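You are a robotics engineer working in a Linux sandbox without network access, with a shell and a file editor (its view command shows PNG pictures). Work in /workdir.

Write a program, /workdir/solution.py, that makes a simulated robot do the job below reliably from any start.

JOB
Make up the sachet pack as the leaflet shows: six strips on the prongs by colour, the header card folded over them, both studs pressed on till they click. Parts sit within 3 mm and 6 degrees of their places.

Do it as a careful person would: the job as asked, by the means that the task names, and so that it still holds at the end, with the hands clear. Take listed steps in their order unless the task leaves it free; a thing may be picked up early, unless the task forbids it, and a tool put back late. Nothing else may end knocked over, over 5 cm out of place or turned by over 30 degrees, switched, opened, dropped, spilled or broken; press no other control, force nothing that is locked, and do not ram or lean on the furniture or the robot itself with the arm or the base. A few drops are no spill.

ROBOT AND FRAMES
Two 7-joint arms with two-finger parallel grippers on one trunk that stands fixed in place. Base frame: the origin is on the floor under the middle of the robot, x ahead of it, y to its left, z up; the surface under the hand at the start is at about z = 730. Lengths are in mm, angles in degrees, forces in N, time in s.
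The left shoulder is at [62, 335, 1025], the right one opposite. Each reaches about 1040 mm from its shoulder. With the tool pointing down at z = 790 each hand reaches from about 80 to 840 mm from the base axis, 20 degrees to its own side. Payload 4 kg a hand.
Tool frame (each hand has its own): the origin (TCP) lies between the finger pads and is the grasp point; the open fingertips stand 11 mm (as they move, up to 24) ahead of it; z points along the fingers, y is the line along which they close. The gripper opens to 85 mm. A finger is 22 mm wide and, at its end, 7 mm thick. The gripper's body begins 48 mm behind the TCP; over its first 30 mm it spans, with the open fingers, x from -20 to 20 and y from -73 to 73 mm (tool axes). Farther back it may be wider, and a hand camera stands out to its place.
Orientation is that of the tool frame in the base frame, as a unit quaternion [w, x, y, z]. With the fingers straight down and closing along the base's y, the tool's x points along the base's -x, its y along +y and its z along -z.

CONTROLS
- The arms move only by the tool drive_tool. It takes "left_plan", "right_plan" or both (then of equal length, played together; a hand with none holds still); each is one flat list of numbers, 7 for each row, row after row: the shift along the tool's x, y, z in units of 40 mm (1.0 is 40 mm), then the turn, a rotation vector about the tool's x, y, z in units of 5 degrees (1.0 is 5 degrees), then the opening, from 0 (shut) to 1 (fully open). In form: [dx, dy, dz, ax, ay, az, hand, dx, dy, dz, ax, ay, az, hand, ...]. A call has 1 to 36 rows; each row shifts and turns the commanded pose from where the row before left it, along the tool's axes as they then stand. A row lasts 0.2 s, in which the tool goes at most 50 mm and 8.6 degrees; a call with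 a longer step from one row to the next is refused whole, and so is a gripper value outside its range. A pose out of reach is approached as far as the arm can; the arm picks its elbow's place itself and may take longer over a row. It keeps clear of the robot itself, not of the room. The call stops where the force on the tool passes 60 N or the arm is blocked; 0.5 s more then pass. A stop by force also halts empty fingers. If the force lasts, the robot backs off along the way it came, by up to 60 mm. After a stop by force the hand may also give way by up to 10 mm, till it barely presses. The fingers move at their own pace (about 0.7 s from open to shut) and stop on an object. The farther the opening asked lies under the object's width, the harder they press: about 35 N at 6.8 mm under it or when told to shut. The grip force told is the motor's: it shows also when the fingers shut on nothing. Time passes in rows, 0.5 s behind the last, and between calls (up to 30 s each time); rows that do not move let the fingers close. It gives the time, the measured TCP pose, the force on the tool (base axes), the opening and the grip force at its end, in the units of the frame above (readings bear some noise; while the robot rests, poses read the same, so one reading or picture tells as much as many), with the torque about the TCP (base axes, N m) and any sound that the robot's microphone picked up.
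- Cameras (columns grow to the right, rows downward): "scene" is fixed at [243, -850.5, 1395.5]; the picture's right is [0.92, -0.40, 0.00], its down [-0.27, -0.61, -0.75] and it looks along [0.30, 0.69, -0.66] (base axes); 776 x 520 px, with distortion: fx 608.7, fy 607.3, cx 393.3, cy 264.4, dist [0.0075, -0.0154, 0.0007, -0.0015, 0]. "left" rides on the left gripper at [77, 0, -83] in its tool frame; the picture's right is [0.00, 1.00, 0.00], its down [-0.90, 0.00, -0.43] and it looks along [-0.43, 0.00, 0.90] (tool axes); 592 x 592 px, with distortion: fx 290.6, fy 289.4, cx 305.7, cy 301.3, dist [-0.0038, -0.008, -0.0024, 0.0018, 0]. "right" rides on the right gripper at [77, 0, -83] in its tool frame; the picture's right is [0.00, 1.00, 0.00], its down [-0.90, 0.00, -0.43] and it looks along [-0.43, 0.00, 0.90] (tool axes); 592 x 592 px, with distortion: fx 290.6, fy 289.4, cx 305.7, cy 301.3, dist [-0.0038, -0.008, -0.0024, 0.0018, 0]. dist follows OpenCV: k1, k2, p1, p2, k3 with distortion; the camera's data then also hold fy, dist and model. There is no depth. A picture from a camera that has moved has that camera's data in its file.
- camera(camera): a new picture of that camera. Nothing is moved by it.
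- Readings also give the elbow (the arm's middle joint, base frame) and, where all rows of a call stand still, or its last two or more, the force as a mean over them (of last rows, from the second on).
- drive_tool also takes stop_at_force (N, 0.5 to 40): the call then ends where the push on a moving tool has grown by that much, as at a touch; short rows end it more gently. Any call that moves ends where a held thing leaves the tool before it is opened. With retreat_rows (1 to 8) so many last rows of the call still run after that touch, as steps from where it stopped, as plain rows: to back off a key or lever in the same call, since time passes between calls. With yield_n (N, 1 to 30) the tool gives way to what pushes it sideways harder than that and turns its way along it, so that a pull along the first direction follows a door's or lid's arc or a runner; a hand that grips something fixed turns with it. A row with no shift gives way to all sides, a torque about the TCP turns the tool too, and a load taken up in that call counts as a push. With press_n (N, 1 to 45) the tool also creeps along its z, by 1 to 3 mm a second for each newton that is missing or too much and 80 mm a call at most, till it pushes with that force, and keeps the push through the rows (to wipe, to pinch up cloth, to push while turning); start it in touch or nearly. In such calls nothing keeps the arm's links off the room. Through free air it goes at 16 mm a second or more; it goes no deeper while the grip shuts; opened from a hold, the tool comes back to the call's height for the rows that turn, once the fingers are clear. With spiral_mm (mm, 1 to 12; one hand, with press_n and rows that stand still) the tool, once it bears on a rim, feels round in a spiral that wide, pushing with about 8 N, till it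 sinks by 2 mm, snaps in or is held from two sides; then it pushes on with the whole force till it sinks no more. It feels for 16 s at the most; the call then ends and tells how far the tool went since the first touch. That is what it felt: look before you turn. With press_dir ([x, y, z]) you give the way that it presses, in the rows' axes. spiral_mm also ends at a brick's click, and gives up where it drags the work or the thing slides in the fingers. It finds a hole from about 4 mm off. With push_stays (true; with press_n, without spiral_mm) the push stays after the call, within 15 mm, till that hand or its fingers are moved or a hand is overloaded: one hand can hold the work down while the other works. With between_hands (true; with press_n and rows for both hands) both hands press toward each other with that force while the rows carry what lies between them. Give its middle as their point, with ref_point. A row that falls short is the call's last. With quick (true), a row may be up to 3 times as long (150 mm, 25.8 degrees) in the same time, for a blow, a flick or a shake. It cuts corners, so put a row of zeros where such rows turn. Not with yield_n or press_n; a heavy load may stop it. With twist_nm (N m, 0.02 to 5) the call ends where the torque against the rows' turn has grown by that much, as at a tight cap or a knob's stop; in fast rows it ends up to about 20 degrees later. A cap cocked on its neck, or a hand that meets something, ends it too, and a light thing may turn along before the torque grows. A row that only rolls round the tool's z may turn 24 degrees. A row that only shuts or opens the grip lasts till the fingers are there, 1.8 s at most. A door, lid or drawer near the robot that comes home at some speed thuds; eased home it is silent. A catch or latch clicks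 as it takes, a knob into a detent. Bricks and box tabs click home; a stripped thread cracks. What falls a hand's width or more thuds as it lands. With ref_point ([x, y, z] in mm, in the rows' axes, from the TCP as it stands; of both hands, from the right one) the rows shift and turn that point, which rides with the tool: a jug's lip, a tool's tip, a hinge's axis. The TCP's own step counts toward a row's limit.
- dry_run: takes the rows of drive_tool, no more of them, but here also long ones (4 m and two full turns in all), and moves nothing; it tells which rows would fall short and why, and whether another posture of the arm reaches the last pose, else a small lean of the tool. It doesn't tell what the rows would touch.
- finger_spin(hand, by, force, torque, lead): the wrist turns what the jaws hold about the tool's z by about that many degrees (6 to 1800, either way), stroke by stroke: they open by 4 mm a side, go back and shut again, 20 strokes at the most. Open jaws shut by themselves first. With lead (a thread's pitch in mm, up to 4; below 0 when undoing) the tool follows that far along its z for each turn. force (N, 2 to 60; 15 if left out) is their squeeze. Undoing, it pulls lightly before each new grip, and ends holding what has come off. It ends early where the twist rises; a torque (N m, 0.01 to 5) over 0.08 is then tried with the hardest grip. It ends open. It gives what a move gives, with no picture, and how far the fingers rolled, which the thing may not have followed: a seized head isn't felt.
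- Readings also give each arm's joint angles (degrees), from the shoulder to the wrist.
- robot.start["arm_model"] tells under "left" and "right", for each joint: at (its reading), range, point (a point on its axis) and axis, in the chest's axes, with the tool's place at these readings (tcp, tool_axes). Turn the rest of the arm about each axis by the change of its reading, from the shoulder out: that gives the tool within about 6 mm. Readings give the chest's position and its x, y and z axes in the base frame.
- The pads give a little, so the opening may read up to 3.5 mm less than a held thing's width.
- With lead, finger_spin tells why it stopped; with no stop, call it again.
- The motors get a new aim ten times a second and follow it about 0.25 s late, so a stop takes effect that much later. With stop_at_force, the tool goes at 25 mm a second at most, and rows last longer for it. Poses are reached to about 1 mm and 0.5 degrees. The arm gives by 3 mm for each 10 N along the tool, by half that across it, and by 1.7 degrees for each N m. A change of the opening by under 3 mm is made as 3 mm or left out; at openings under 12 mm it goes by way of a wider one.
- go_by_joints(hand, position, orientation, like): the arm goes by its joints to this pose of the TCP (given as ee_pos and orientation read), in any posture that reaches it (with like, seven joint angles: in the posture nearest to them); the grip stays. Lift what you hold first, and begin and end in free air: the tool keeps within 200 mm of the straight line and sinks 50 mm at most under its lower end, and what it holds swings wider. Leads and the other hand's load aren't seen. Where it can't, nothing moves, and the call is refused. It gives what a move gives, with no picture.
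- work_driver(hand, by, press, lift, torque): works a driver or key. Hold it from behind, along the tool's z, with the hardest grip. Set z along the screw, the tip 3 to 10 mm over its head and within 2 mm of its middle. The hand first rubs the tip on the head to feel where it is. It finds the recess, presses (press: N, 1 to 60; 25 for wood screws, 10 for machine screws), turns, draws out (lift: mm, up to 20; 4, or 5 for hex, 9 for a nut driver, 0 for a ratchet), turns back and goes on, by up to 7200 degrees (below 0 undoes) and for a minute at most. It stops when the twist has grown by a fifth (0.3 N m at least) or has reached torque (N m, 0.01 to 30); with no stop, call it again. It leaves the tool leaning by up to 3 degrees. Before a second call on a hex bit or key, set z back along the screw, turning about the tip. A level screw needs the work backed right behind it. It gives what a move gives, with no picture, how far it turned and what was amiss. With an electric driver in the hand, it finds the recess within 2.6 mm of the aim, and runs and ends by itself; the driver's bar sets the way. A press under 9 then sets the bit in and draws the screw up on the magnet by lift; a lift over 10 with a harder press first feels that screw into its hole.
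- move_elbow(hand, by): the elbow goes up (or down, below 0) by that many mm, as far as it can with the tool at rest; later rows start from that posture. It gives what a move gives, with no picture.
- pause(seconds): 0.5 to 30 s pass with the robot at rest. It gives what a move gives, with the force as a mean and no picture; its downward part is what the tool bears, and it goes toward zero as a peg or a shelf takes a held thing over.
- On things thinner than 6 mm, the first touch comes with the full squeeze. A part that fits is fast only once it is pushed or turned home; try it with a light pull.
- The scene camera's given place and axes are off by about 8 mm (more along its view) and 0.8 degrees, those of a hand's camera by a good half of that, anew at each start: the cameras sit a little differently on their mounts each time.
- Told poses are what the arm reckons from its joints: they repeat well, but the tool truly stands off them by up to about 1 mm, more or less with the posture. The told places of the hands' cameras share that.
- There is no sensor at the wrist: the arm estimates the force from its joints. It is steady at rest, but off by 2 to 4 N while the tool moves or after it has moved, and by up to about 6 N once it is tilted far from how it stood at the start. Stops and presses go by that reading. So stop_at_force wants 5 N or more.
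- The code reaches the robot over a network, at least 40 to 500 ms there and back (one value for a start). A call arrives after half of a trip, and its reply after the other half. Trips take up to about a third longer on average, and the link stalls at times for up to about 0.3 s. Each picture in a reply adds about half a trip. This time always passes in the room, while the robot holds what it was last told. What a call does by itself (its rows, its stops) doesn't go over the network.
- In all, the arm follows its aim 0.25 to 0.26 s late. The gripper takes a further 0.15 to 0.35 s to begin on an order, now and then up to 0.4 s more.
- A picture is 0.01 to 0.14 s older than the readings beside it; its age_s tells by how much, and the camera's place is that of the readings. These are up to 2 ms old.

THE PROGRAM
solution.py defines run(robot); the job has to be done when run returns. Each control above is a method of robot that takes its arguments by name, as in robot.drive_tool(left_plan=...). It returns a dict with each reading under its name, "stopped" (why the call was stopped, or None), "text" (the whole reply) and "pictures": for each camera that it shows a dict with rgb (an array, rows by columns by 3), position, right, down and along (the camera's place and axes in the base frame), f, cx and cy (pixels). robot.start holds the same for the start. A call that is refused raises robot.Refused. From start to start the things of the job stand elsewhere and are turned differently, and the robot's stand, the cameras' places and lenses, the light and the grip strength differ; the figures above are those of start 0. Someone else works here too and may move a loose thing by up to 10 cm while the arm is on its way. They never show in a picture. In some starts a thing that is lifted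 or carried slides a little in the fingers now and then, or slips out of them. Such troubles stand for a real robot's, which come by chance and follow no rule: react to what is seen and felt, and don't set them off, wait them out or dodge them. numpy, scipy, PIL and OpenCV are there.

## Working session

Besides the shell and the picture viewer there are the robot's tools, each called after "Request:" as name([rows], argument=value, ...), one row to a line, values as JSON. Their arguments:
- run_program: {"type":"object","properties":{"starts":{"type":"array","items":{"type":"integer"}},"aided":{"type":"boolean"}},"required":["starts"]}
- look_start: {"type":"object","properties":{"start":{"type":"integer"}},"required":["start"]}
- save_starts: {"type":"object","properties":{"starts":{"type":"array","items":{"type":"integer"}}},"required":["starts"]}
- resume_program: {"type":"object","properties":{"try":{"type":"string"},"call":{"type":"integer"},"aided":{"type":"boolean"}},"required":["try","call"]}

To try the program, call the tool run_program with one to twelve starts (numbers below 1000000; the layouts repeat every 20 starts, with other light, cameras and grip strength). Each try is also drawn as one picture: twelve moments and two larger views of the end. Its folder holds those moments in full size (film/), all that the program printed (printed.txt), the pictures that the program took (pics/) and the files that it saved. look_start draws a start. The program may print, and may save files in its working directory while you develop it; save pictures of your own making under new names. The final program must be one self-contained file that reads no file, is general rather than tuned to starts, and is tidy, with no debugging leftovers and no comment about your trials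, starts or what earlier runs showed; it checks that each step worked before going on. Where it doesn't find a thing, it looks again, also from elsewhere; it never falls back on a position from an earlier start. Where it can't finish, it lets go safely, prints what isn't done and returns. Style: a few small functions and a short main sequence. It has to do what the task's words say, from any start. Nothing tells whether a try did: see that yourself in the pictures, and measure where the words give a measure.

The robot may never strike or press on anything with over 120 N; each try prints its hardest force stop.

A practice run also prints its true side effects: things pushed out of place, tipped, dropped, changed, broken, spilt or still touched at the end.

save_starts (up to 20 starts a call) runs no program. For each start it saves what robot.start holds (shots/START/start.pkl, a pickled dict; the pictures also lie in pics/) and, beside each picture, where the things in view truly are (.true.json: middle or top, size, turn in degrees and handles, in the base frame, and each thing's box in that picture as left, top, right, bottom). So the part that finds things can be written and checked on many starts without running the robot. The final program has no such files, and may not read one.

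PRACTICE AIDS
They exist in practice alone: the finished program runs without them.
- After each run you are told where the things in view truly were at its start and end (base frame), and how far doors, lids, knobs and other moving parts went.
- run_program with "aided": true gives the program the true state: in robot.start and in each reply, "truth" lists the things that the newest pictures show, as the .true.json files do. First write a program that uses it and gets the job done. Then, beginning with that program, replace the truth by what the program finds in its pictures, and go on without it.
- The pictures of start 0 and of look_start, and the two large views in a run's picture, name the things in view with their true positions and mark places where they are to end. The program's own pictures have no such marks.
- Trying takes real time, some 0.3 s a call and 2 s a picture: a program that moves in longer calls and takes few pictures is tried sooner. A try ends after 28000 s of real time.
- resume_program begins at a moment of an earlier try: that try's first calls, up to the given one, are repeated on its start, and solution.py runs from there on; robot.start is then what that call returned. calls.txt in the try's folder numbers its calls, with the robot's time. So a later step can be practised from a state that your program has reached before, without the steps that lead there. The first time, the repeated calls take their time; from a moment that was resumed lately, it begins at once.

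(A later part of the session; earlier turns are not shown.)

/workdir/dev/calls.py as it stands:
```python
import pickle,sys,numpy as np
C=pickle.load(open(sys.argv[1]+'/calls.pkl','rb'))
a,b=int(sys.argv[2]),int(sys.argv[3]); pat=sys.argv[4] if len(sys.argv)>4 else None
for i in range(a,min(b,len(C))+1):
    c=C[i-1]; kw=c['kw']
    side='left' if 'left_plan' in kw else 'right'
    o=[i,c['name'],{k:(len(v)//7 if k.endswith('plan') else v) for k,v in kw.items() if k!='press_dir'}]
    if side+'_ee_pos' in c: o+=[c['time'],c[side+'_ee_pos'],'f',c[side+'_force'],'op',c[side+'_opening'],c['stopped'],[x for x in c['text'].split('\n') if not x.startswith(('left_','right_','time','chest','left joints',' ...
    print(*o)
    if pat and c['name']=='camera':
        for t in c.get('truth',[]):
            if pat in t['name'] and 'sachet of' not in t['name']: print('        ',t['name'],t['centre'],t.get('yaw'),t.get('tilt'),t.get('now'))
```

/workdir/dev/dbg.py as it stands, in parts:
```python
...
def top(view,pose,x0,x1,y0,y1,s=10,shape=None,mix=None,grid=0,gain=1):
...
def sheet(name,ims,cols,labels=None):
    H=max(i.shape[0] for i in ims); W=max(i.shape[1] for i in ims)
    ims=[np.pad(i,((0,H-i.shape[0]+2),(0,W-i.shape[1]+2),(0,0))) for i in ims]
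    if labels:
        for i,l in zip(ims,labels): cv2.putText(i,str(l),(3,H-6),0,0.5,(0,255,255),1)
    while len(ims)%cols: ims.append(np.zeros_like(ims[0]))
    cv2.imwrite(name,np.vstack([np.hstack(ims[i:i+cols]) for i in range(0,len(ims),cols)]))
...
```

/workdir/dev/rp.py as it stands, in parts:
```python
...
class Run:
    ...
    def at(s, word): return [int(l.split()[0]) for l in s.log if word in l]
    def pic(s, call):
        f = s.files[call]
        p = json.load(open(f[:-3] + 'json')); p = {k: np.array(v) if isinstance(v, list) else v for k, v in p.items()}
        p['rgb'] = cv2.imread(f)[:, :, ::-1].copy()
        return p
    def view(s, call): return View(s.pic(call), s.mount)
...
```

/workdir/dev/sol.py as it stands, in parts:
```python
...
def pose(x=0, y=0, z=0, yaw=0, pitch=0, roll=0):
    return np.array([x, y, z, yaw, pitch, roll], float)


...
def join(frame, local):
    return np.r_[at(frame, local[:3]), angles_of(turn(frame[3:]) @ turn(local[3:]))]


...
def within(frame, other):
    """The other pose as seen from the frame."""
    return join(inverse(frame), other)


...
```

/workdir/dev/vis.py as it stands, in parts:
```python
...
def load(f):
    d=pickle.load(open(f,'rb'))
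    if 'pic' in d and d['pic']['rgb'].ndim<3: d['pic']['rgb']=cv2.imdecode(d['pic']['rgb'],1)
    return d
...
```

Request:
run_program(starts=[0,3,4,9], aided=true)

```text
start 0: the program ran to its end; ended at 801 s after 473 calls; force stops 0; side effects: none; picture: runs/016_start0/film.png
truly, at the start (base frame, mm): pepper strip middle [500.0, -155.0, 754.0], turned -90.0 degrees; pepper strip middle [500.0, -473.0, 754.0], turned -90.0 degrees; turmeric strip middle [500.0, -87.0, 754.0], turned -90.0 degrees; turmeric strip middle [500.0, -541.0, 754.0], turned -90.0 degrees; chilli strip middle [500.0, -19.0, 754.0], turned -90.0 degrees; chilli strip middle [500.0, -405.0, 754.0], turned -90.0 degrees; fastener stud middle [554.0, -124.0, 746.0], turned 31.0 degrees; fastener stud middle [552.0, -434.0, 746.0], turned -39.0 degrees; header card middle [526.0, -280.0, 764.0], turned -90.0 degrees; header card spine middle [551.0, -280.0, 755.0], turned to -0.0 degrees (shut 90.0, open 0.0); sachet pack work board middle [455.0, -280.0, 744.0], turned -90.0 degrees; header card front middle [576.0, -280.0, 755.0], turned to -0.0 degrees (shut 90.0, open 0.0); second sachet of the other chilli strip middle [452.0, -405.0, 754.0], turned to 0.0 degrees (shut -60.0, open 60.0); third sachet of the other chilli strip middle [412.0, -405.0, 754.0], turned to -0.0 degrees (shut -60.0, open 60.0); second sachet of the first pepper strip middle [452.0, -155.0, 754.0], turned to 0.0 degrees (shut -60.0, open 60.0); third sachet of the first pepper strip middle [412.0, -155.0, 754.0], turned to -0.0 degrees (shut -60.0, open 60.0)
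truly, at the end (base frame, mm): pepper strip middle [542.0, -202.0, 742.0], turned -91.0 degrees; pepper strip middle [511.0, -290.0, 759.0], turned -58.0 degrees; turmeric strip middle [511.0, -253.0, 757.0], turned -90.0 degrees; turmeric strip middle [528.0, -356.0, 742.0], turned 99.0 degrees; chilli strip middle [563.0, 1.0, 748.0], turned -91.0 degrees; chilli strip middle [511.0, -253.0, 761.0], turned -90.0 degrees; fastener stud middle [580.0, -419.0, 746.0], turned 37.0 degrees; fastener stud middle [534.0, -275.0, 766.0], turned -31.0 degrees; last sachet of the other turmeric strip middle [402.0, -377.0, 747.0], turned to -4.6 degrees (shut -60.0, open 60.0); last sachet of the other pepper strip middle [404.0, -357.0, 743.0], turned to -18.7 degrees (shut -60.0, open 60.0); third sachet of the other pepper strip middle [437.0, -336.0, 750.0], turned to 15.8 degrees (shut -60.0, open 60.0); third sachet of the other turmeric strip middle [442.0, -371.0, 744.0], turned to 5.9 degrees (shut -60.0, open 60.0); second sachet of the other pepper strip middle [471.0, -316.0, 758.0], turned to 4.0 degrees (shut -60.0, open 60.0); last sachet of the other chilli strip middle [383.0, -254.0, 761.0], turned to 0.0 degrees (shut -60.0, open 60.0); second sachet of the other turmeric strip middle [481.0, -364.0, 742.0], turned to -0.0 degrees (shut -60.0, open 60.0); last sachet of the first turmeric strip middle [383.0, -254.0, 757.0], turned to 0.0 degrees (shut -60.0, open 60.0)
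truly, parts that move: header card spine turns from 90 (shut) to 0 (open) degrees: -0 at the start, -0 to -0 on the way, -0 at the end; header card front turns from 90 (shut) to 0 (open) degrees: -0 at the start, -0 to -0 on the way, -0 at the end; second sachet of the other chilli strip turns from -60 (shut) to 60 (open) degrees: 0 at the start, 0 to 60 on the way, 0 at the end; third sachet of the other chilli strip turns from -60 (shut) to 60 (open) degrees: -0 at the start, -9.2 to 17.4 on the way, -0 at the end; second sachet of the first pepper strip turns from -60 (shut) to 60 (open) degrees: 0 at the start, 0 to 56.9 on the way, 0 at the end; third sachet of the first pepper strip turns from -60 (shut) to 60 (open) degrees: -0 at the start, -0 to 15.9 on the way, -0 at the end; last sachet of the first pepper strip turns from -60 (shut) to 60 (open) degrees: 0 at the start, 0 to 3.2 on the way, 0 at the end; second sachet of the first turmeric strip turns from -60 (shut) to 60 (open) degrees: 0 at the start, 0 to 59.2 on the way, 0 at the end
retries 35 injected 11

start 3: the program ran to its end; ended at 519 s after 295 calls; force stops 0; side effects: none; picture: runs/016_start3/film.png
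truly, at the start (base frame, mm): pepper strip middle [450.0, -105.0, 754.0], turned -90.0 degrees; pepper strip middle [450.0, -423.0, 754.0], turned -90.0 degrees; turmeric strip middle [450.0, -37.0, 754.0], turned -90.0 degrees; turmeric strip middle [450.0, -491.0, 754.0], turned -90.0 degrees; chilli strip middle [450.0, 31.0, 754.0], turned -90.0 degrees; chilli strip middle [450.0, -355.0, 754.0], turned -90.0 degrees; fastener stud middle [557.0, -64.0, 746.0], turned -53.0 degrees; fastener stud middle [566.0, -301.0, 746.0], turned -44.0 degrees; second sachet of the other chilli strip middle [402.0, -355.0, 754.0], turned to 0.0 degrees (shut -60.0, open 60.0); second sachet of the other pepper strip middle [402.0, -423.0, 754.0], turned to 0.0 degrees (shut -60.0, open 60.0); header card middle [476.0, -230.0, 764.0], turned -90.0 degrees; header card spine middle [501.0, -230.0, 755.0], turned to -0.0 degrees (shut 90.0, open 0.0); third sachet of the other chilli strip middle [362.0, -355.0, 754.0], turned to -0.0 degrees (shut -60.0, open 60.0); header card front middle [526.0, -230.0, 755.0], turned to -0.0 degrees (shut 90.0, open 0.0); third sachet of the other pepper strip middle [362.0, -423.0, 754.0], turned to -0.0 degrees (shut -60.0, open 60.0); second sachet of the other turmeric strip middle [402.0, -491.0, 754.0], turned to 0.0 degrees (shut -60.0, open 60.0)
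truly, at the end (base frame, mm): pepper strip middle [460.0, -205.0, 757.0], turned -90.0 degrees; pepper strip middle [459.0, -255.0, 757.0], turned -90.0 degrees; turmeric strip middle [460.0, -205.0, 761.0], turned -90.0 degrees; turmeric strip middle [461.0, -256.0, 761.0], turned -90.0 degrees; chilli strip middle [513.0, -31.0, 748.0], turned -105.0 degrees; chilli strip middle [459.0, -204.0, 765.0], turned -90.0 degrees; fastener stud middle [529.0, -115.0, 746.0], turned -60.0 degrees; fastener stud middle [479.0, -204.0, 777.0], turned -32.0 degrees; header card middle [476.0, -230.0, 764.0], turned -90.0 degrees; header card spine middle [501.0, -230.0, 755.0], turned to -0.0 degrees (shut 90.0, open 0.0); header card front middle [526.0, -230.0, 755.0], turned to -0.0 degrees (shut 90.0, open 0.0); second sachet of the other chilli strip middle [411.0, -204.0, 765.0], turned to 0.0 degrees (shut -60.0, open 60.0); second sachet of the first turmeric strip middle [412.0, -205.0, 761.0], turned to 0.0 degrees (shut -60.0, open 60.0); second sachet of the first pepper strip middle [412.0, -205.0, 757.0], turned to 0.0 degrees (shut -60.0, open 60.0); second sachet of the other turmeric strip middle [412.0, -256.0, 761.0], turned to 0.0 degrees (shut -60.0, open 60.0); second sachet of the other pepper strip middle [411.0, -255.0, 757.0], turned to 0.0 degrees (shut -60.0, open 60.0)
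truly, parts that move: second sachet of the other chilli strip turns from -60 (shut) to 60 (open) degrees: 0 at the start, -0.1 to 58.5 on the way, 0 at the end; second sachet of the other pepper strip turns from -60 (shut) to 60 (open) degrees: 0 at the start, -0.1 to 57.6 on the way, 0 at the end; header card spine turns from 90 (shut) to 0 (open) degrees: -0 at the start, -0 to -0 on the way, -0 at the end; third sachet of the other chilli strip turns from -60 (shut) to 60 (open) degrees: -0 at the start, -9.9 to 16.4 on the way, -0 at the end; header card front turns from 90 (shut) to 0 (open) degrees: -0 at the start, -0 to -0 on the way, -0 at the end; third sachet of the other pepper strip turns from -60 (shut) to 60 (open) degrees: -0 at the start, -9 to 16 on the way, -0 at the end; second sachet of the other turmeric strip turns from -60 (shut) to 60 (open) degrees: 0 at the start, 0 to 60 on the way, 0 at the end; kitchen scale tare button slides from 0 (shut) to 2 (open) mm: -0 at the start, -0 to -0 on the way, -0 at the end
retries 17 injected 7

start 4: the program ran to its end; ended at 547 s after 395 calls; force stops 0; side effects: none; picture: runs/016_start4/film.png
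truly, at the start (base frame, mm): pepper strip middle [450.0, -55.0, 754.0], turned -90.0 degrees; pepper strip middle [450.0, -373.0, 754.0], turned -90.0 degrees; turmeric strip middle [450.0, 13.0, 754.0], turned -90.0 degrees; turmeric strip middle [450.0, -441.0, 754.0], turned -90.0 degrees; chilli strip middle [450.0, 81.0, 754.0], turned -90.0 degrees; chilli strip middle [450.0, -305.0, 754.0], turned -90.0 degrees; fastener stud middle [530.0, -61.0, 746.0], turned 168.0 degrees; fastener stud middle [563.0, -294.0, 746.0], turned 14.0 degrees; second sachet of the first chilli strip middle [402.0, 81.0, 754.0], turned to 0.0 degrees (shut -60.0, open 60.0); second sachet of the first turmeric strip middle [402.0, 13.0, 754.0], turned to 0.0 degrees (shut -60.0, open 60.0); third sachet of the first chilli strip middle [362.0, 81.0, 754.0], turned to -0.0 degrees (shut -60.0, open 60.0); third sachet of the first turmeric strip middle [362.0, 13.0, 754.0], turned to -0.0 degrees (shut -60.0, open 60.0); last sachet of the first chilli strip middle [322.0, 81.0, 754.0], turned to 0.0 degrees (shut -60.0, open 60.0); second sachet of the first pepper strip middle [402.0, -55.0, 754.0], turned to 0.0 degrees (shut -60.0, open 60.0); header card middle [476.0, -180.0, 764.0], turned -90.0 degrees; last sachet of the first turmeric strip middle [322.0, 13.0, 754.0], turned to 0.0 degrees (shut -60.0, open 60.0)
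truly, at the end (base frame, mm): pepper strip middle [450.0, -156.0, 757.0], turned -90.0 degrees; pepper strip middle [460.0, -206.0, 757.0], turned -90.0 degrees; turmeric strip middle [461.0, -155.0, 761.0], turned -91.0 degrees; turmeric strip middle [462.0, -206.0, 761.0], turned -91.0 degrees; chilli strip middle [461.0, -154.0, 765.0], turned -90.0 degrees; chilli strip middle [462.0, -206.0, 765.0], turned -90.0 degrees; fastener stud middle [484.0, -145.0, 772.0], turned 171.0 degrees; fastener stud middle [515.0, -222.0, 762.0], turned 49.0 degrees; second sachet of the first chilli strip middle [412.0, -154.0, 766.0], turned to 1.4 degrees (shut -60.0, open 60.0); third sachet of the first chilli strip middle [372.0, -154.0, 765.0], turned to -0.6 degrees (shut -60.0, open 60.0); second sachet of the first turmeric strip middle [413.0, -154.0, 762.0], turned to 1.3 degrees (shut -60.0, open 60.0); third sachet of the first turmeric strip middle [373.0, -154.0, 761.0], turned to -0.5 degrees (shut -60.0, open 60.0); last sachet of the first chilli strip middle [332.0, -154.0, 765.0], turned to 0.1 degrees (shut -60.0, open 60.0); second sachet of the first pepper strip middle [402.0, -156.0, 757.0], turned to 0.0 degrees (shut -60.0, open 60.0); third sachet of the first pepper strip middle [362.0, -156.0, 757.0], turned to -0.0 degrees (shut -60.0, open 60.0); last sachet of the first turmeric strip middle [333.0, -153.0, 761.0], turned to 0.1 degrees (shut -60.0, open 60.0)
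truly, parts that move: second sachet of the first chilli strip turns from -60 (shut) to 60 (open) degrees: 0 at the start, -0.1 to 58.7 on the way, 1.4 at the end; second sachet of the first turmeric strip turns from -60 (shut) to 60 (open) degrees: 0 at the start, -0.2 to 57.8 on the way, 1.3 at the end; third sachet of the first chilli strip turns from -60 (shut) to 60 (open) degrees: -0 at the start, -9.3 to 16.6 on the way, -0.6 at the end; third sachet of the first turmeric strip turns from -60 (shut) to 60 (open) degrees: -0 at the start, -10.1 to 16.1 on the way, -0.5 at the end; last sachet of the first chilli strip turns from -60 (shut) to 60 (open) degrees: 0 at the start, 0 to 3.4 on the way, 0.1 at the end; second sachet of the first pepper strip turns from -60 (shut) to 60 (open) degrees: 0 at the start, -4.5 to 60 on the way, 0 at the end; last sachet of the first turmeric strip turns from -60 (shut) to 60 (open) degrees: 0 at the start, 0 to 3.3 on the way, 0.1 at the end; kitchen scale tare button slides from 0 (shut) to 2 (open) mm: -0 at the start, -0 to -0 on the way, -0 at the end
retries 13 injected 12

start 9: the program ran to its end; ended at 565 s after 393 calls; force stops 0; side effects: none; picture: runs/016_start9/film.png
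truly, at the start (base frame, mm): pepper strip middle [450.0, -105.0, 754.0], turned -90.0 degrees; pepper strip middle [450.0, -423.0, 754.0], turned -90.0 degrees; turmeric strip middle [450.0, -37.0, 754.0], turned -90.0 degrees; turmeric strip middle [450.0, -491.0, 754.0], turned -90.0 degrees; chilli strip middle [450.0, 31.0, 754.0], turned -90.0 degrees; chilli strip middle [450.0, -355.0, 754.0], turned -90.0 degrees; fastener stud middle [527.0, -80.0, 746.0], turned 92.0 degrees; fastener stud middle [555.0, -364.0, 746.0], turned -128.0 degrees; second sachet of the first chilli strip middle [402.0, 31.0, 754.0], turned to 0.0 degrees (shut -60.0, open 60.0); kitchen scale tare button middle [564.0, 395.0, 779.0], slid to -0.0 (shut 0.0, open 2.0); third sachet of the first chilli strip middle [362.0, 31.0, 754.0], turned to -0.0 degrees (shut -60.0, open 60.0); second sachet of the other chilli strip middle [402.0, -355.0, 754.0], turned to 0.0 degrees (shut -60.0, open 60.0); third sachet of the other chilli strip middle [362.0, -355.0, 754.0], turned to -0.0 degrees (shut -60.0, open 60.0); second sachet of the first turmeric strip middle [402.0, -37.0, 754.0], turned to 0.0 degrees (shut -60.0, open 60.0); last sachet of the first chilli strip middle [322.0, 31.0, 754.0], turned to 0.0 degrees (shut -60.0, open 60.0); header card middle [476.0, -230.0, 764.0], turned -90.0 degrees
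truly, at the end (base frame, mm): pepper strip middle [461.0, -205.0, 757.0], turned -91.0 degrees; pepper strip middle [461.0, -257.0, 757.0], turned -90.0 degrees; turmeric strip middle [444.0, -209.0, 761.0], turned -92.0 degrees; turmeric strip middle [443.0, -246.0, 761.0], turned -86.0 degrees; chilli strip middle [464.0, -160.0, 742.0], turned -91.0 degrees; chilli strip middle [461.0, -257.0, 765.0], turned -91.0 degrees; fastener stud middle [480.0, -204.0, 777.0], turned 99.0 degrees; fastener stud middle [512.0, -239.0, 761.0], turned -28.0 degrees; kitchen scale tare button middle [564.0, 395.0, 779.0], slid to -0.0 (shut 0.0, open 2.0); kitchen scale middle [650.0, 450.0, 769.0], turned -90.0 degrees; marker pen middle [560.0, 580.0, 769.0], turned -172.0 degrees; last sachet of the other turmeric strip middle [316.0, -255.0, 761.0], turned to 0.0 degrees (shut -60.0, open 60.0); last sachet of the other chilli strip middle [333.0, -256.0, 765.0], turned to 0.0 degrees (shut -60.0, open 60.0); third sachet of the other turmeric strip middle [355.0, -252.0, 761.0], turned to -0.0 degrees (shut -60.0, open 60.0); third sachet of the other chilli strip middle [373.0, -256.0, 765.0], turned to -0.2 degrees (shut -60.0, open 60.0)
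truly, parts that move: second sachet of the first chilli strip turns from -60 (shut) to 60 (open) degrees: 0 at the start, 0 to 59.1 on the way, 0 at the end; kitchen scale tare button slides from 0 (shut) to 2 (open) mm: -0 at the start, -0 to -0 on the way, -0 at the end; third sachet of the first chilli strip turns from -60 (shut) to 60 (open) degrees: -0 at the start, -0.1 to 16.7 on the way, -0 at the end; second sachet of the other chilli strip turns from -60 (shut) to 60 (open) degrees: 0 at the start, -0.1 to 58.7 on the way, 0.5 at the end; third sachet of the other chilli strip turns from -60 (shut) to 60 (open) degrees: -0 at the start, -9.7 to 16.6 on the way, -0.2 at the end; second sachet of the first turmeric strip turns from -60 (shut) to 60 (open) degrees: 0 at the start, -0.1 to 57.8 on the way, 0 at the end; last sachet of the first chilli strip turns from -60 (shut) to 60 (open) degrees: 0 at the start, 0 to 3.4 on the way, 0 at the end; second sachet of the other pepper strip turns from -60 (shut) to 60 (open) degrees: 0 at the start, -0.2 to 57.5 on the way, -0 at the end
retries 27 injected 8
```

```bash
cd /workdir; for s in 0 3 4 9; do echo "== $s"; grep -E "calibrate|INJECTED|LANDED|RETRY|GAVE|on prong|\* .*stopped" runs/016_start$s/log.txt | sed -e 's/INJECTED: the held thing left the tool/INJ/' -e 's/  */ /g' | grep -v "slipped out of" | awk '{k=$0; sub(/^[0-9]+ /,"",k); if(k==p){n++} else {if(n)print "   x" n; n=0; print}; p=k}' | cut -c1-130; done
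```

```text
== 0
24 calibrate 7 0.27 [-2.88 -2.91 -0.66 0.06 0.61 0.18] [ 525.65 -281.1 755. 0.02 0. 0. ]
37 * ['heard: thud'] INJ [424.0, -253.6, 914.3]
48 * [] stopped in row 3 (right hand): the force on the tool changed by as much as was asked; the commanded pose now lies on the r
48 RETRY something is in the way of the fingers
57 * [] stopped in row 2 (right hand): the force on the tool changed by as much as was asked; the commanded pose now lies on the r
57 RETRY something is in the way of the fingers
66 * [] stopped in row 3 (right hand): the force on the tool changed by as much as was asked; the commanded pose now lies on the r
66 RETRY something is in the way of the fingers
75 * [] stopped in row 2 (right hand): the force on the tool changed by as much as was asked; the commanded pose now lies on the r
75 RETRY something is in the way of the fingers
84 * [] stopped in row 2 (right hand): the force on the tool changed by as much as was asked; the commanded pose now lies on the r
84 RETRY something is in the way of the fingers
85 GAVE UP something is in the way of the fingers
100 * ['heard: thud'] INJ [423.3, -306.7, 914.6]
111 * [] stopped in row 2 (right hand): the force on the tool changed by as much as was asked; the commanded pose now lies on the 
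111 RETRY something is in the way of the fingers
120 * [] stopped in row 2 (right hand): the force on the tool changed by as much as was asked; the commanded pose now lies on the 
120 RETRY something is in the way of the fingers
129 * [] stopped in row 2 (right hand): the force on the tool changed by as much as was asked; the commanded pose now lies on the 
129 RETRY something is in the way of the fingers
138 * [] stopped in row 2 (right hand): the force on the tool changed by as much as was asked; the commanded pose now lies on the 
138 RETRY something is in the way of the fingers
147 * [] stopped in row 2 (right hand): the force on the tool changed by as much as was asked; the commanded pose now lies on the 
147 RETRY something is in the way of the fingers
148 GAVE UP something is in the way of the fingers
162 * [] INJ [485.5, -88.0, 868.7]
188 on prong [-1.03 -0.55 0. 0.35 0. 0. ] 0.90 turmeric
200 * [] INJ [485.7, -542.5, 868.4]
216 * ['heard: thud'] INJ [424.5, -304.5, 915.4]
227 * [] stopped in row 2 (right hand): the force on the tool changed by as much as was asked; the commanded pose now lies on the 
227 RETRY something is in the way of the fingers
236 * [] stopped in row 2 (right hand): the force on the tool changed by as much as was asked; the commanded pose now lies on the 
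236 RETRY something is in the way of the fingers
245 * [] stopped in row 2 (right hand): the force on the tool changed by as much as was asked; the commanded pose now lies on the 
245 RETRY something is in the way of the fingers
254 * [] stopped in row 2 (right hand): the force on the tool changed by as much as was asked; the commanded pose now lies on the 
254 RETRY something is in the way of the fingers
255 GAVE UP something is in the way of the fingers
269 * ['heard: thud'] INJ [486.1, -19.7, 915.4]
286 * [] INJ [463.1, -253.3, 867.6]
310 on prong [-0.73 0.05 0. 0.84 0. 0. ] 0.89 chilli
315 RETRY the strip is no longer where it was
   x5
346 GAVE UP the strip is no longer where it was
355 RETRY the stud is no longer where it was
367 * [] INJ [528.7, -254.6, 819.9]
389 * [] INJ [584.8, -390.7, 820.4]
404 RETRY the stud is no longer where it was
424 * [] INJ [586.0, -431.7, 780.3]
439 RETRY the stud is no longer where it was
457 * [] INJ [579.8, -418.5, 822.4]
472 RETRY the stud is no longer where it was
== 3
24 calibrate 7 0.37 [-2.86 -0.53 10.86 -0.49 0.73 -0.28] [ 476.19 -228.53 755. 0.01 0. 0. ]
44 on prong [ 0.26 -0.54 0. 0.17 0. 0. ] 0.95 pepper
58 * ['heard: thud'] INJ [439.9, -254.3, 816.0]
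82 on prong [-0.85 0.5 0. -0.44 0. 0. ] 0.95 pepper
103 on prong [ 0.13 -0.99 0. -0.11 0. 0. ] 0.96 turmeric
116 * ['heard: thud'] INJ [398.0, -348.8, 915.3]
141 on prong [ 0.81 0.2 0. -0.11 0. 0. ] 0.91 turmeric
154 * ['heard: thud'] INJ [409.9, -61.8, 915.3]
178 on prong [-0.78 0.15 0. 0.21 0. 0. ] 0.84 chilli
183 RETRY the strip is no longer where it was
   x5
214 GAVE UP the strip is no longer where it was
222 RETRY the right arm did not get through
   x1
239 * [] INJ [535.1, -338.4, 779.0]
252 * [] INJ [524.5, -311.6, 822.4]
261 RETRY the right arm did not get through
   x1
278 * [] INJ [480.3, -201.8, 821.8]
292 * [] INJ [479.0, -203.0, 821.0]
== 4
24 calibrate 7 0.44 [ 1.92 3.04 5.84 -0.25 -0.48 -0.18] [ 475.2 -178.84 755. 0.08 0. 0. ]
36 * ['heard: thud'] INJ [435.2, -54.4, 915.3]
56 * [] INJ [444.7, -153.8, 803.4]
73 * [] INJ [443.0, -153.4, 809.2]
90 * ['heard: thud'] INJ [428.5, -154.0, 837.8]
107 * ['heard: thud'] INJ [395.3, -155.0, 875.0]
124 * [] INJ [445.9, -154.4, 806.4]
152 on prong [-0.32 -0.23 0. 0.01 0. 0. ] 0.95 pepper
173 on prong [ 0.31 -0.8 0. -0.55 0. 0. ] 0.88 turmeric
186 * ['heard: thud'] INJ [408.2, -334.7, 915.4]
210 on prong [ 0.91 0.4 0. -0.53 0. 0. ] 0.98 turmeric
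230 on prong [-0.15 0.94 0. 0.29 0. 0. ] 0.82 chilli
244 * ['heard: thud'] INJ [433.4, -205.9, 835.4]
268 on prong [ 0.63 -0.18 0. -0.08 0. 0. ] 0.77 chilli
279 * [] INJ [479.5, -153.4, 822.0]
301 RETRY the stud is no longer where it was
326 * [] INJ [536.7, -289.0, 799.7]
351 * [] INJ [518.3, -239.1, 822.0]
377 * [] INJ [504.5, -204.9, 822.1]
== 9
24 calibrate 7 0.46 [ 1.25 -0.06 -7.85 -0.4 0.26 0.22] [ 476.1 -231.07 755. 0.05 0. 0. ]
40 * [] stopped in row 7 (right hand): the force on the tool changed by as much as was asked; the commanded pose now lies on the r
44 on prong [ 0.79 -0.78 0. -0.42 0. 0. ] 0.95 pepper
64 on prong [ 0.55 -0.17 0. -0.05 0. 0. ] 0.96 pepper
78 * ['heard: thud'] INJ [434.3, -204.9, 831.1]
88 RETRY the strip is no longer where it was
   x4
117 GAVE UP the strip is no longer where it was
133 * ['heard: thud'] INJ [404.2, -256.0, 870.4]
143 RETRY the strip is no longer where it was
   x4
174 GAVE UP the strip is no longer where it was
189 * ['heard: thud'] INJ [373.1, -204.9, 915.0]
200 * [] stopped in row 2 (right hand): the force on the tool changed by as much as was asked; the commanded pose now lies on the 
200 RETRY something is in the way of the fingers
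209 * [] stopped in row 2 (right hand): the force on the tool changed by as much as was asked; the commanded pose now lies on the 
209 RETRY something is in the way of the fingers
218 * [] stopped in row 2 (right hand): the force on the tool changed by as much as was asked; the commanded pose now lies on the 
218 RETRY something is in the way of the fingers
227 * [] stopped in row 2 (right hand): the force on the tool changed by as much as was asked; the commanded pose now lies on the 
227 RETRY something is in the way of the fingers
236 * [] stopped in row 2 (right hand): the force on the tool changed by as much as was asked; the commanded pose now lies on the 
236 RETRY something is in the way of the fingers
237 GAVE UP something is in the way of the fingers
253 * [] INJ [446.2, -257.5, 812.9]
277 on prong [ 0.78 -0.62 0. -0.4 0. 0. ] 0.97 chilli
287 * [] INJ [526.7, -81.5, 822.2]
302 * [] INJ [518.3, -350.4, 821.8]
322 * [] INJ [526.4, -81.3, 821.3]
337 RETRY the stud is no longer where it was
351 * [] INJ [480.1, -204.1, 821.6]
366 RETRY the stud is no longer where it was
```

```bash
cd /workdir; cat > /tmp/t.py <<'E'
import sys; sys.path.insert(0,'/workdir/dev')
from rp import *
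ims=[];lab=[]
for s in (0,3,4,9):
    r=Run(f'016_start{s}')
    for c in r.at('INJECTED'):
        if r.calls[c-1]['right_opening']<30: continue
        cam=[k for k in r.cams if k>c+2][0]
        card=r.card(c)
        hand=within(card,pose(*r.calls[c-1]['right_ee_pos']))
        y=hand[1]
        im=top(r.view(cam),join(card,pose(0,0,-4)),-170,110,y-70,y+70,s=1.1)
        ims.append(im); lab.append(f'{s}/{c} {hand[0]:.0f},{hand[1]:.0f},{hand[2]:.0f}')
sheet('/tmp/a.png',ims,9,lab)
E
python /tmp/t.py
```

```text
(no output)
```

View /tmp/a.png

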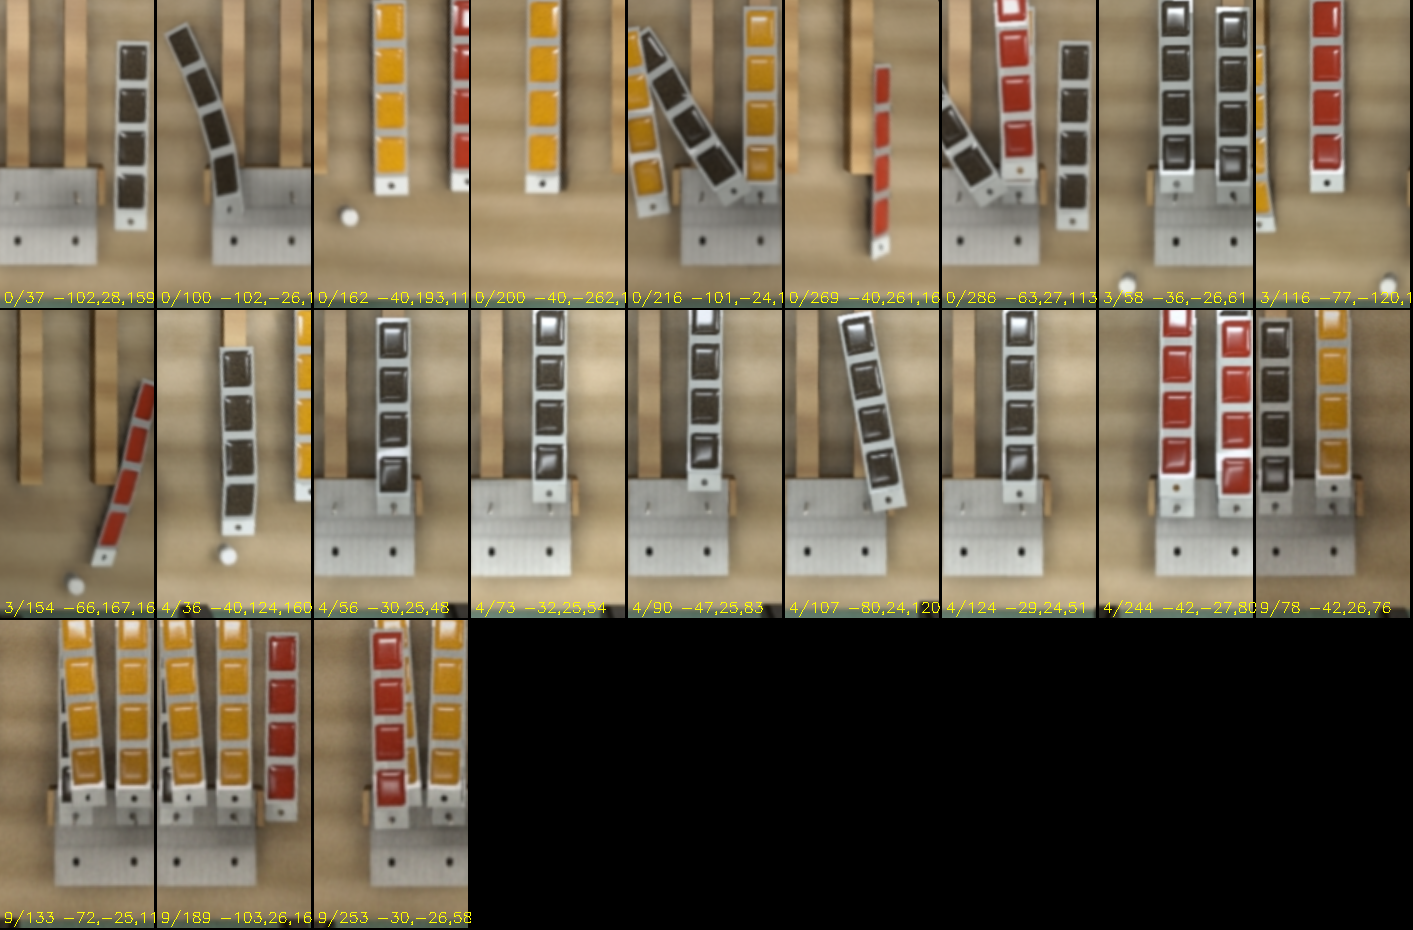

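```bash
cd /workdir; cat > /tmp/t.py <<'E'
import sys; sys.path.insert(0,'/workdir/dev')
from rp import *
ims=[];lab=[]
for s,c in ((0,48),(0,111),(0,227),(0,315),(3,183),(9,88),(9,143),(9,200)):
    r=Run(f'016_start{s}')
    cam=[k for k in r.cams if k<=c][-1]
    ims.append(r.pic(cam)['rgb'][60:400,130:480,::-1].copy()); lab.append(f'{s}/{cam}')
    card=r.card(c)
    print(s,c,[l for l in r.log if l.split()[:2] in ([str(k),'strip'] for k in range(c-5,c+1))], 'hand',within(card,pose(*r.calls[c-1].get('right_ee_pos',r.calls[c-2].get('right_ee_pos'))))[:3])
sheet('/tmp/a.png',ims,4,lab)
E
python /tmp/t.py; python dev/calls.py runs/016_start3 217 226 | cut -c1-400
```

```text
0 48 ['45 strip [ 35.42  78.65 -13.    -0.77   0.     0.  ]', '47 strip [ 35.96  78.57 -13.    -0.76   0.     0.  ]'] hand [ 1.78 79.   25.1 ]
0 111 ['108 strip [ 35.49  78.26 -13.    -0.85   0.     0.  ]', '110 strip [ 35.59  78.76 -13.    -0.84   0.     0.  ]'] hand [ 1.68 78.9  24.9 ]
0 227 ['224 strip [ 21.86 -72.82 -13.     9.25   0.     0.  ]', '226 strip [ 21.97 -72.54 -13.     9.2    0.     0.  ]'] hand [-11.02 -78.19  25.2 ]
0 315 [] hand [-146.37   24.23   97.  ]
3 183 [] hand [-147.13   25.35   97.4 ]
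9 88 ['86 strip [-13.18  25.54   8.8   -0.02   1.6   -1.78]'] hand [-46.55  26.52  45.5 ]
9 143 ['141 strip [-13.18  25.54   9.41  -0.06   1.16  -1.63]'] hand [-45.95  26.32  46.  ]
9 200 ['197 strip [  7.28  70.25 -13.    -0.61   0.     0.  ]', '199 strip [  7.43  70.43 -13.    -0.48   0.     0.  ]'] hand [-26.08  71.03  24.9 ]
217 drive_tool {'right_plan': 1} 409.1 [364.0, -205.8, 945.0] f [0.6, 1.4, -0.5] op 50.0 None []
218 drive_tool {'right_plan': 25} 414.9 [530.4, -229.5, 946.1] f [-0.7, 0.1, -0.1] op 84.8 None []
219 camera {'camera': 'right'}
220 drive_tool {'right_plan': 7} 417.6 [533.2, -44.2, 843.7] f [-0.2, -0.3, -0.8] op 28.4 None ['right hand out of reach, approached as far as the arm can: row 6 (row 6: joint 1 at its end (1 is at the shoulder); short by 9.0 mm and 0.0 degrees)']
221 drive_tool {'right_plan': 1} 418.6 [533.0, -44.7, 842.5] f [-0.3, 0.1, -0.7] op 28.4 None ['right hand out of reach, approached as far as the arm can: row 1 (row 1: joint 1 at its end (1 is at the shoulder); short by 14.0 mm and 0.0 degrees)']
222 drive_tool {'right_plan': 1} 419.6 [534.4, -43.7, 840.2] f [-0.8, 0.0, -0.3] op 28.4 None ['right hand out of reach, approached as far as the arm can: row 1 (row 1: joint 1 at its end (1 is at the shoulder); short by 13.0 mm and 0.0 degrees)']
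223 drive_tool {'right_plan': 1} 420.6 [534.3, -43.7, 840.2] f [-0.8, 0.0, -0.4] op 28.4 None []
224 drive_tool {'right_plan': 6} 422.3 [534.2, -45.5, 892.8] f [0.6, -0.4, -1.0] op 28.4 None ['right hand out of reach, approached as far as the arm can: row 4 (row 4: joint 1 at its end (1 is at the shoulder); short by 18.0 mm and 0.0 degrees)']
225 drive_tool {'right_plan': 3} 423.5 [533.4, -45.6, 910.5] f [0.4, 0.7, -0.7] op 28.4 None ['right hand out of reach, approached as far as the arm can: row 2 (row 2: joint 1 at its end (1 is at the shoulder); short by 17.0 mm and 0.0 degrees)']
226 drive_tool {'right_plan': 2} 424.5 [535.2, -47.1, 919.1] f [0.7, 0.1, 0.0] op 28.4 None ['right hand out of reach, approached as far as the arm can: row 1 (row 1: joint 1 at its end (1 is at the shoulder); short by 9.0 mm and 1.0 degrees)']
```

View /tmp/a.png

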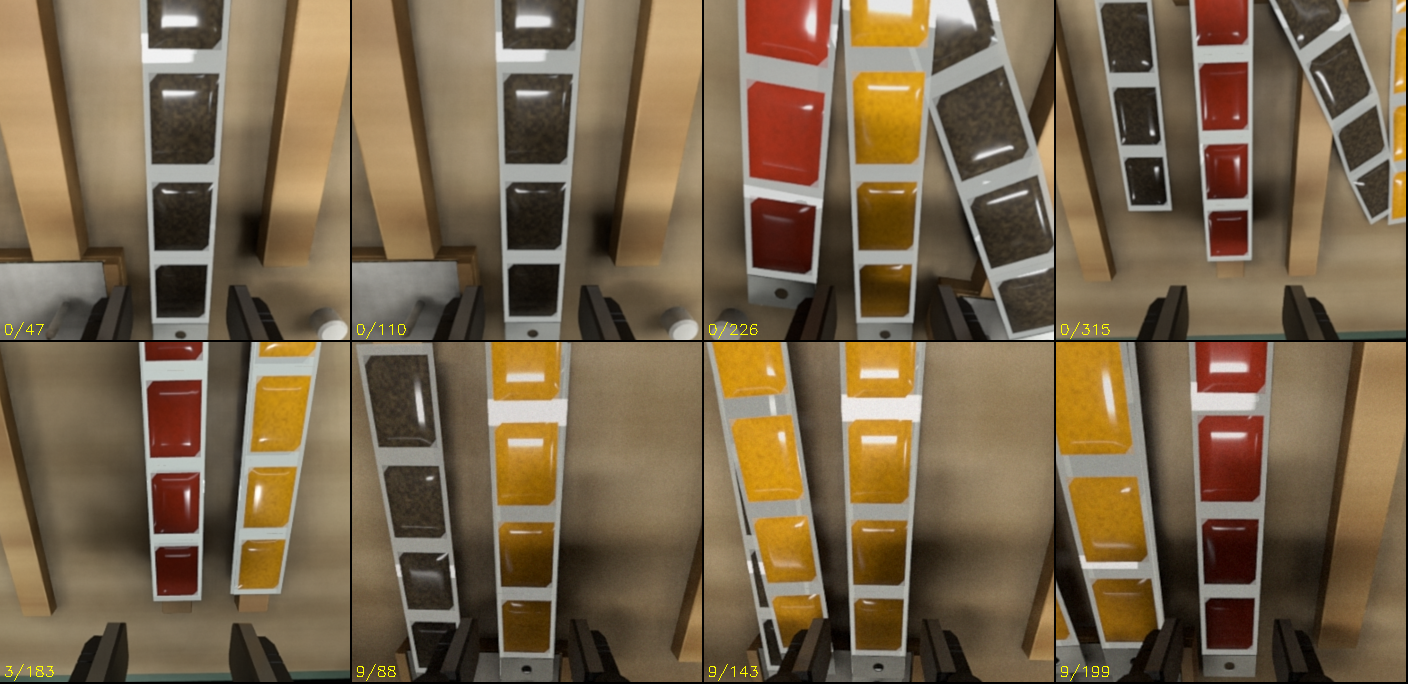

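```bash
cd /workdir; cat > /tmp/t.py <<'E'
import sys; sys.path.insert(0,'/workdir/dev')
from rp import *
import glob
st=pickle.load(open(glob.glob('shots/*/start.pkl')[0],'rb'))
print([j['range'] for j in st['arm_model']['right']['joints']] if 'joints' in st['arm_model']['right'] else st['arm_model']['right'])
for n in [f'015_start{s}' for s in (25,31,37,42,38,28)]+[f'016_start{s}' for s in (0,3,4,9)]:
    r=Run(n)
    J=np.array([c['right_joint angles'] for c in r.calls[3:] if 'right_joint angles' in c])
    print(n,J.min(0).round(),J.max(0).round(),sum('out of reach' in c.get('text','') for c in r.calls))
r=Run('016_start3')
for i in (3,24,176,180,182,185,188,212,217,218,220): 
    c=r.calls[i-1]; print(i,c.get('right_joint angles'),c.get('right_ee_pos'),c.get('right_elbow'))
E
python /tmp/t.py
```

```text
{'at': [35.82, 28.22, 62.48, 91.18, -25.67, 76.18, -149.86], 'range': [[-175.0, 175.0], [-126.0, 126.0], [-175.0, 175.0], [2.0, 145.0], [-175.0, 175.0], [-117.0, 117.0], [-175.0, 175.0]], 'point': [[60.0, -330.0, -128.4], [63.1, -334.4, 0.0], [147.5, -281.3, 185.4], [230.5, -217.8, 368.1], [408.1, -313.9, 316.1], [497.3, -365.3, 291.0], [497.9, -365.1, 123.6]], 'axis': [[0.0, 0.0, 1.0], [-0.5852, 0.8109, 0.0], [-0.3834, -0.2767, -0.8811], [0.3633, 0.832, -0.4194], [-0.8411, 0.4865, 0.2366], [0.5011, 0.8654, 0.0017], [-0.0029, -0.0003, 1.0]], 'slides': [False, False, False, False, False, False, False], 'tcp': [498.3, -365.0, -18.5], 'tool_axes': [[-1.0, -0.0013, -0.0029], [-0.0013, 1.0, 0.0003], [0.0029, 0.0003, -1.0]]}
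015_start25 [-56.  21. -67.  67.  16.  22.  37.] [ 27.  62. -20. 118.  49.  84. 165.] 0
015_start31 [-65.  19. -69.  79.  16.  28.  42.] [ 20.  58. -20. 119.  52.  84. 166.] 0
015_start37 [-65.  19. -70.  81.  16.  27.  41.] [ 20.  58. -20. 119.  52.  84. 166.] 0
015_start42 [-68.  19. -83.  81.  16.  28.  42.] [ 19.  58. -20. 118.  57.  85. 166.] 0
015_start38 [-65.  18. -70.  81.  16.  27.  42.] [ 20.  58. -20. 118.  52.  84. 166.] 0
015_start28 [-65.  19. -70.  51.  17.  26.  42.] [ 30.  67. -21. 119.  51. 102. 166.] 0
016_start0 [-64.   3. -84.  64. -17.  35. -25.] [ 41.  60.  30. 125.  60.  92. 175.] 0
016_start3 [-66. -82. -83.  74. -38.  33. -47.] [176.  59. 133. 131.  82.  99. 171.] 13
016_start4 [-57.  18. -71.  72.  14.  36.  36.] [ 26.  62. -19. 118.  52.  84. 164.] 0
016_start9 [-111.   -2. -111.   76.   -1.   29.  -35.] [ 26.  75.   0. 132.  74. 102. 175.] 0
3 [-35.7, 21.2, -66.1, 93.1, 19.7, 78.6, 147.0] [429.7, -249.8, 1050.2] [173.9, -423.1, 1419.0]
24 None None None
176 [-15.5, 40.1, -50.5, 109.8, 40.3, 49.7, 123.9] [446.2, -202.6, 841.0] [316.2, -409.0, 1350.0]
180 [-33.1, 20.1, -66.3, 95.2, 18.9, 77.4, 143.5] [415.1, -228.5, 1044.8] [171.0, -414.0, 1422.1]
182 [10.9, 18.7, -17.3, 129.1, 9.7, 33.4, -37.0] [328.5, -203.2, 852.4] [192.2, -310.0, 1423.9]
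185 [5.8, -0.2, -18.8, 106.9, -0.2, 73.2, -26.0] [328.0, -204.1, 1045.4] [57.1, -336.0, 1446.0]
188 [23.5, 17.2, -1.7, 129.6, 1.0, 33.2, -28.3] [328.3, -203.9, 854.6] [176.0, -284.9, 1427.1]
212 [162.6, -24.6, 132.7, 124.1, 27.4, 42.5, -47.0] [364.1, -206.0, 868.3] [227.9, -365.8, 1409.0]
217 [153.0, -15.2, 124.1, 117.0, 15.7, 55.6, -35.7] [364.0, -205.8, 945.0] [161.0, -363.9, 1432.0]
218 [149.2, -58.4, 90.2, 89.9, 58.4, 89.7, 120.9] [530.4, -229.5, 946.1] [371.1, -502.1, 1251.0]
220 [175.3, -74.0, 92.3, 81.6, 73.8, 90.0, 103.4] [533.2, -44.2, 843.7] [462.0, -350.9, 1146.9]
```

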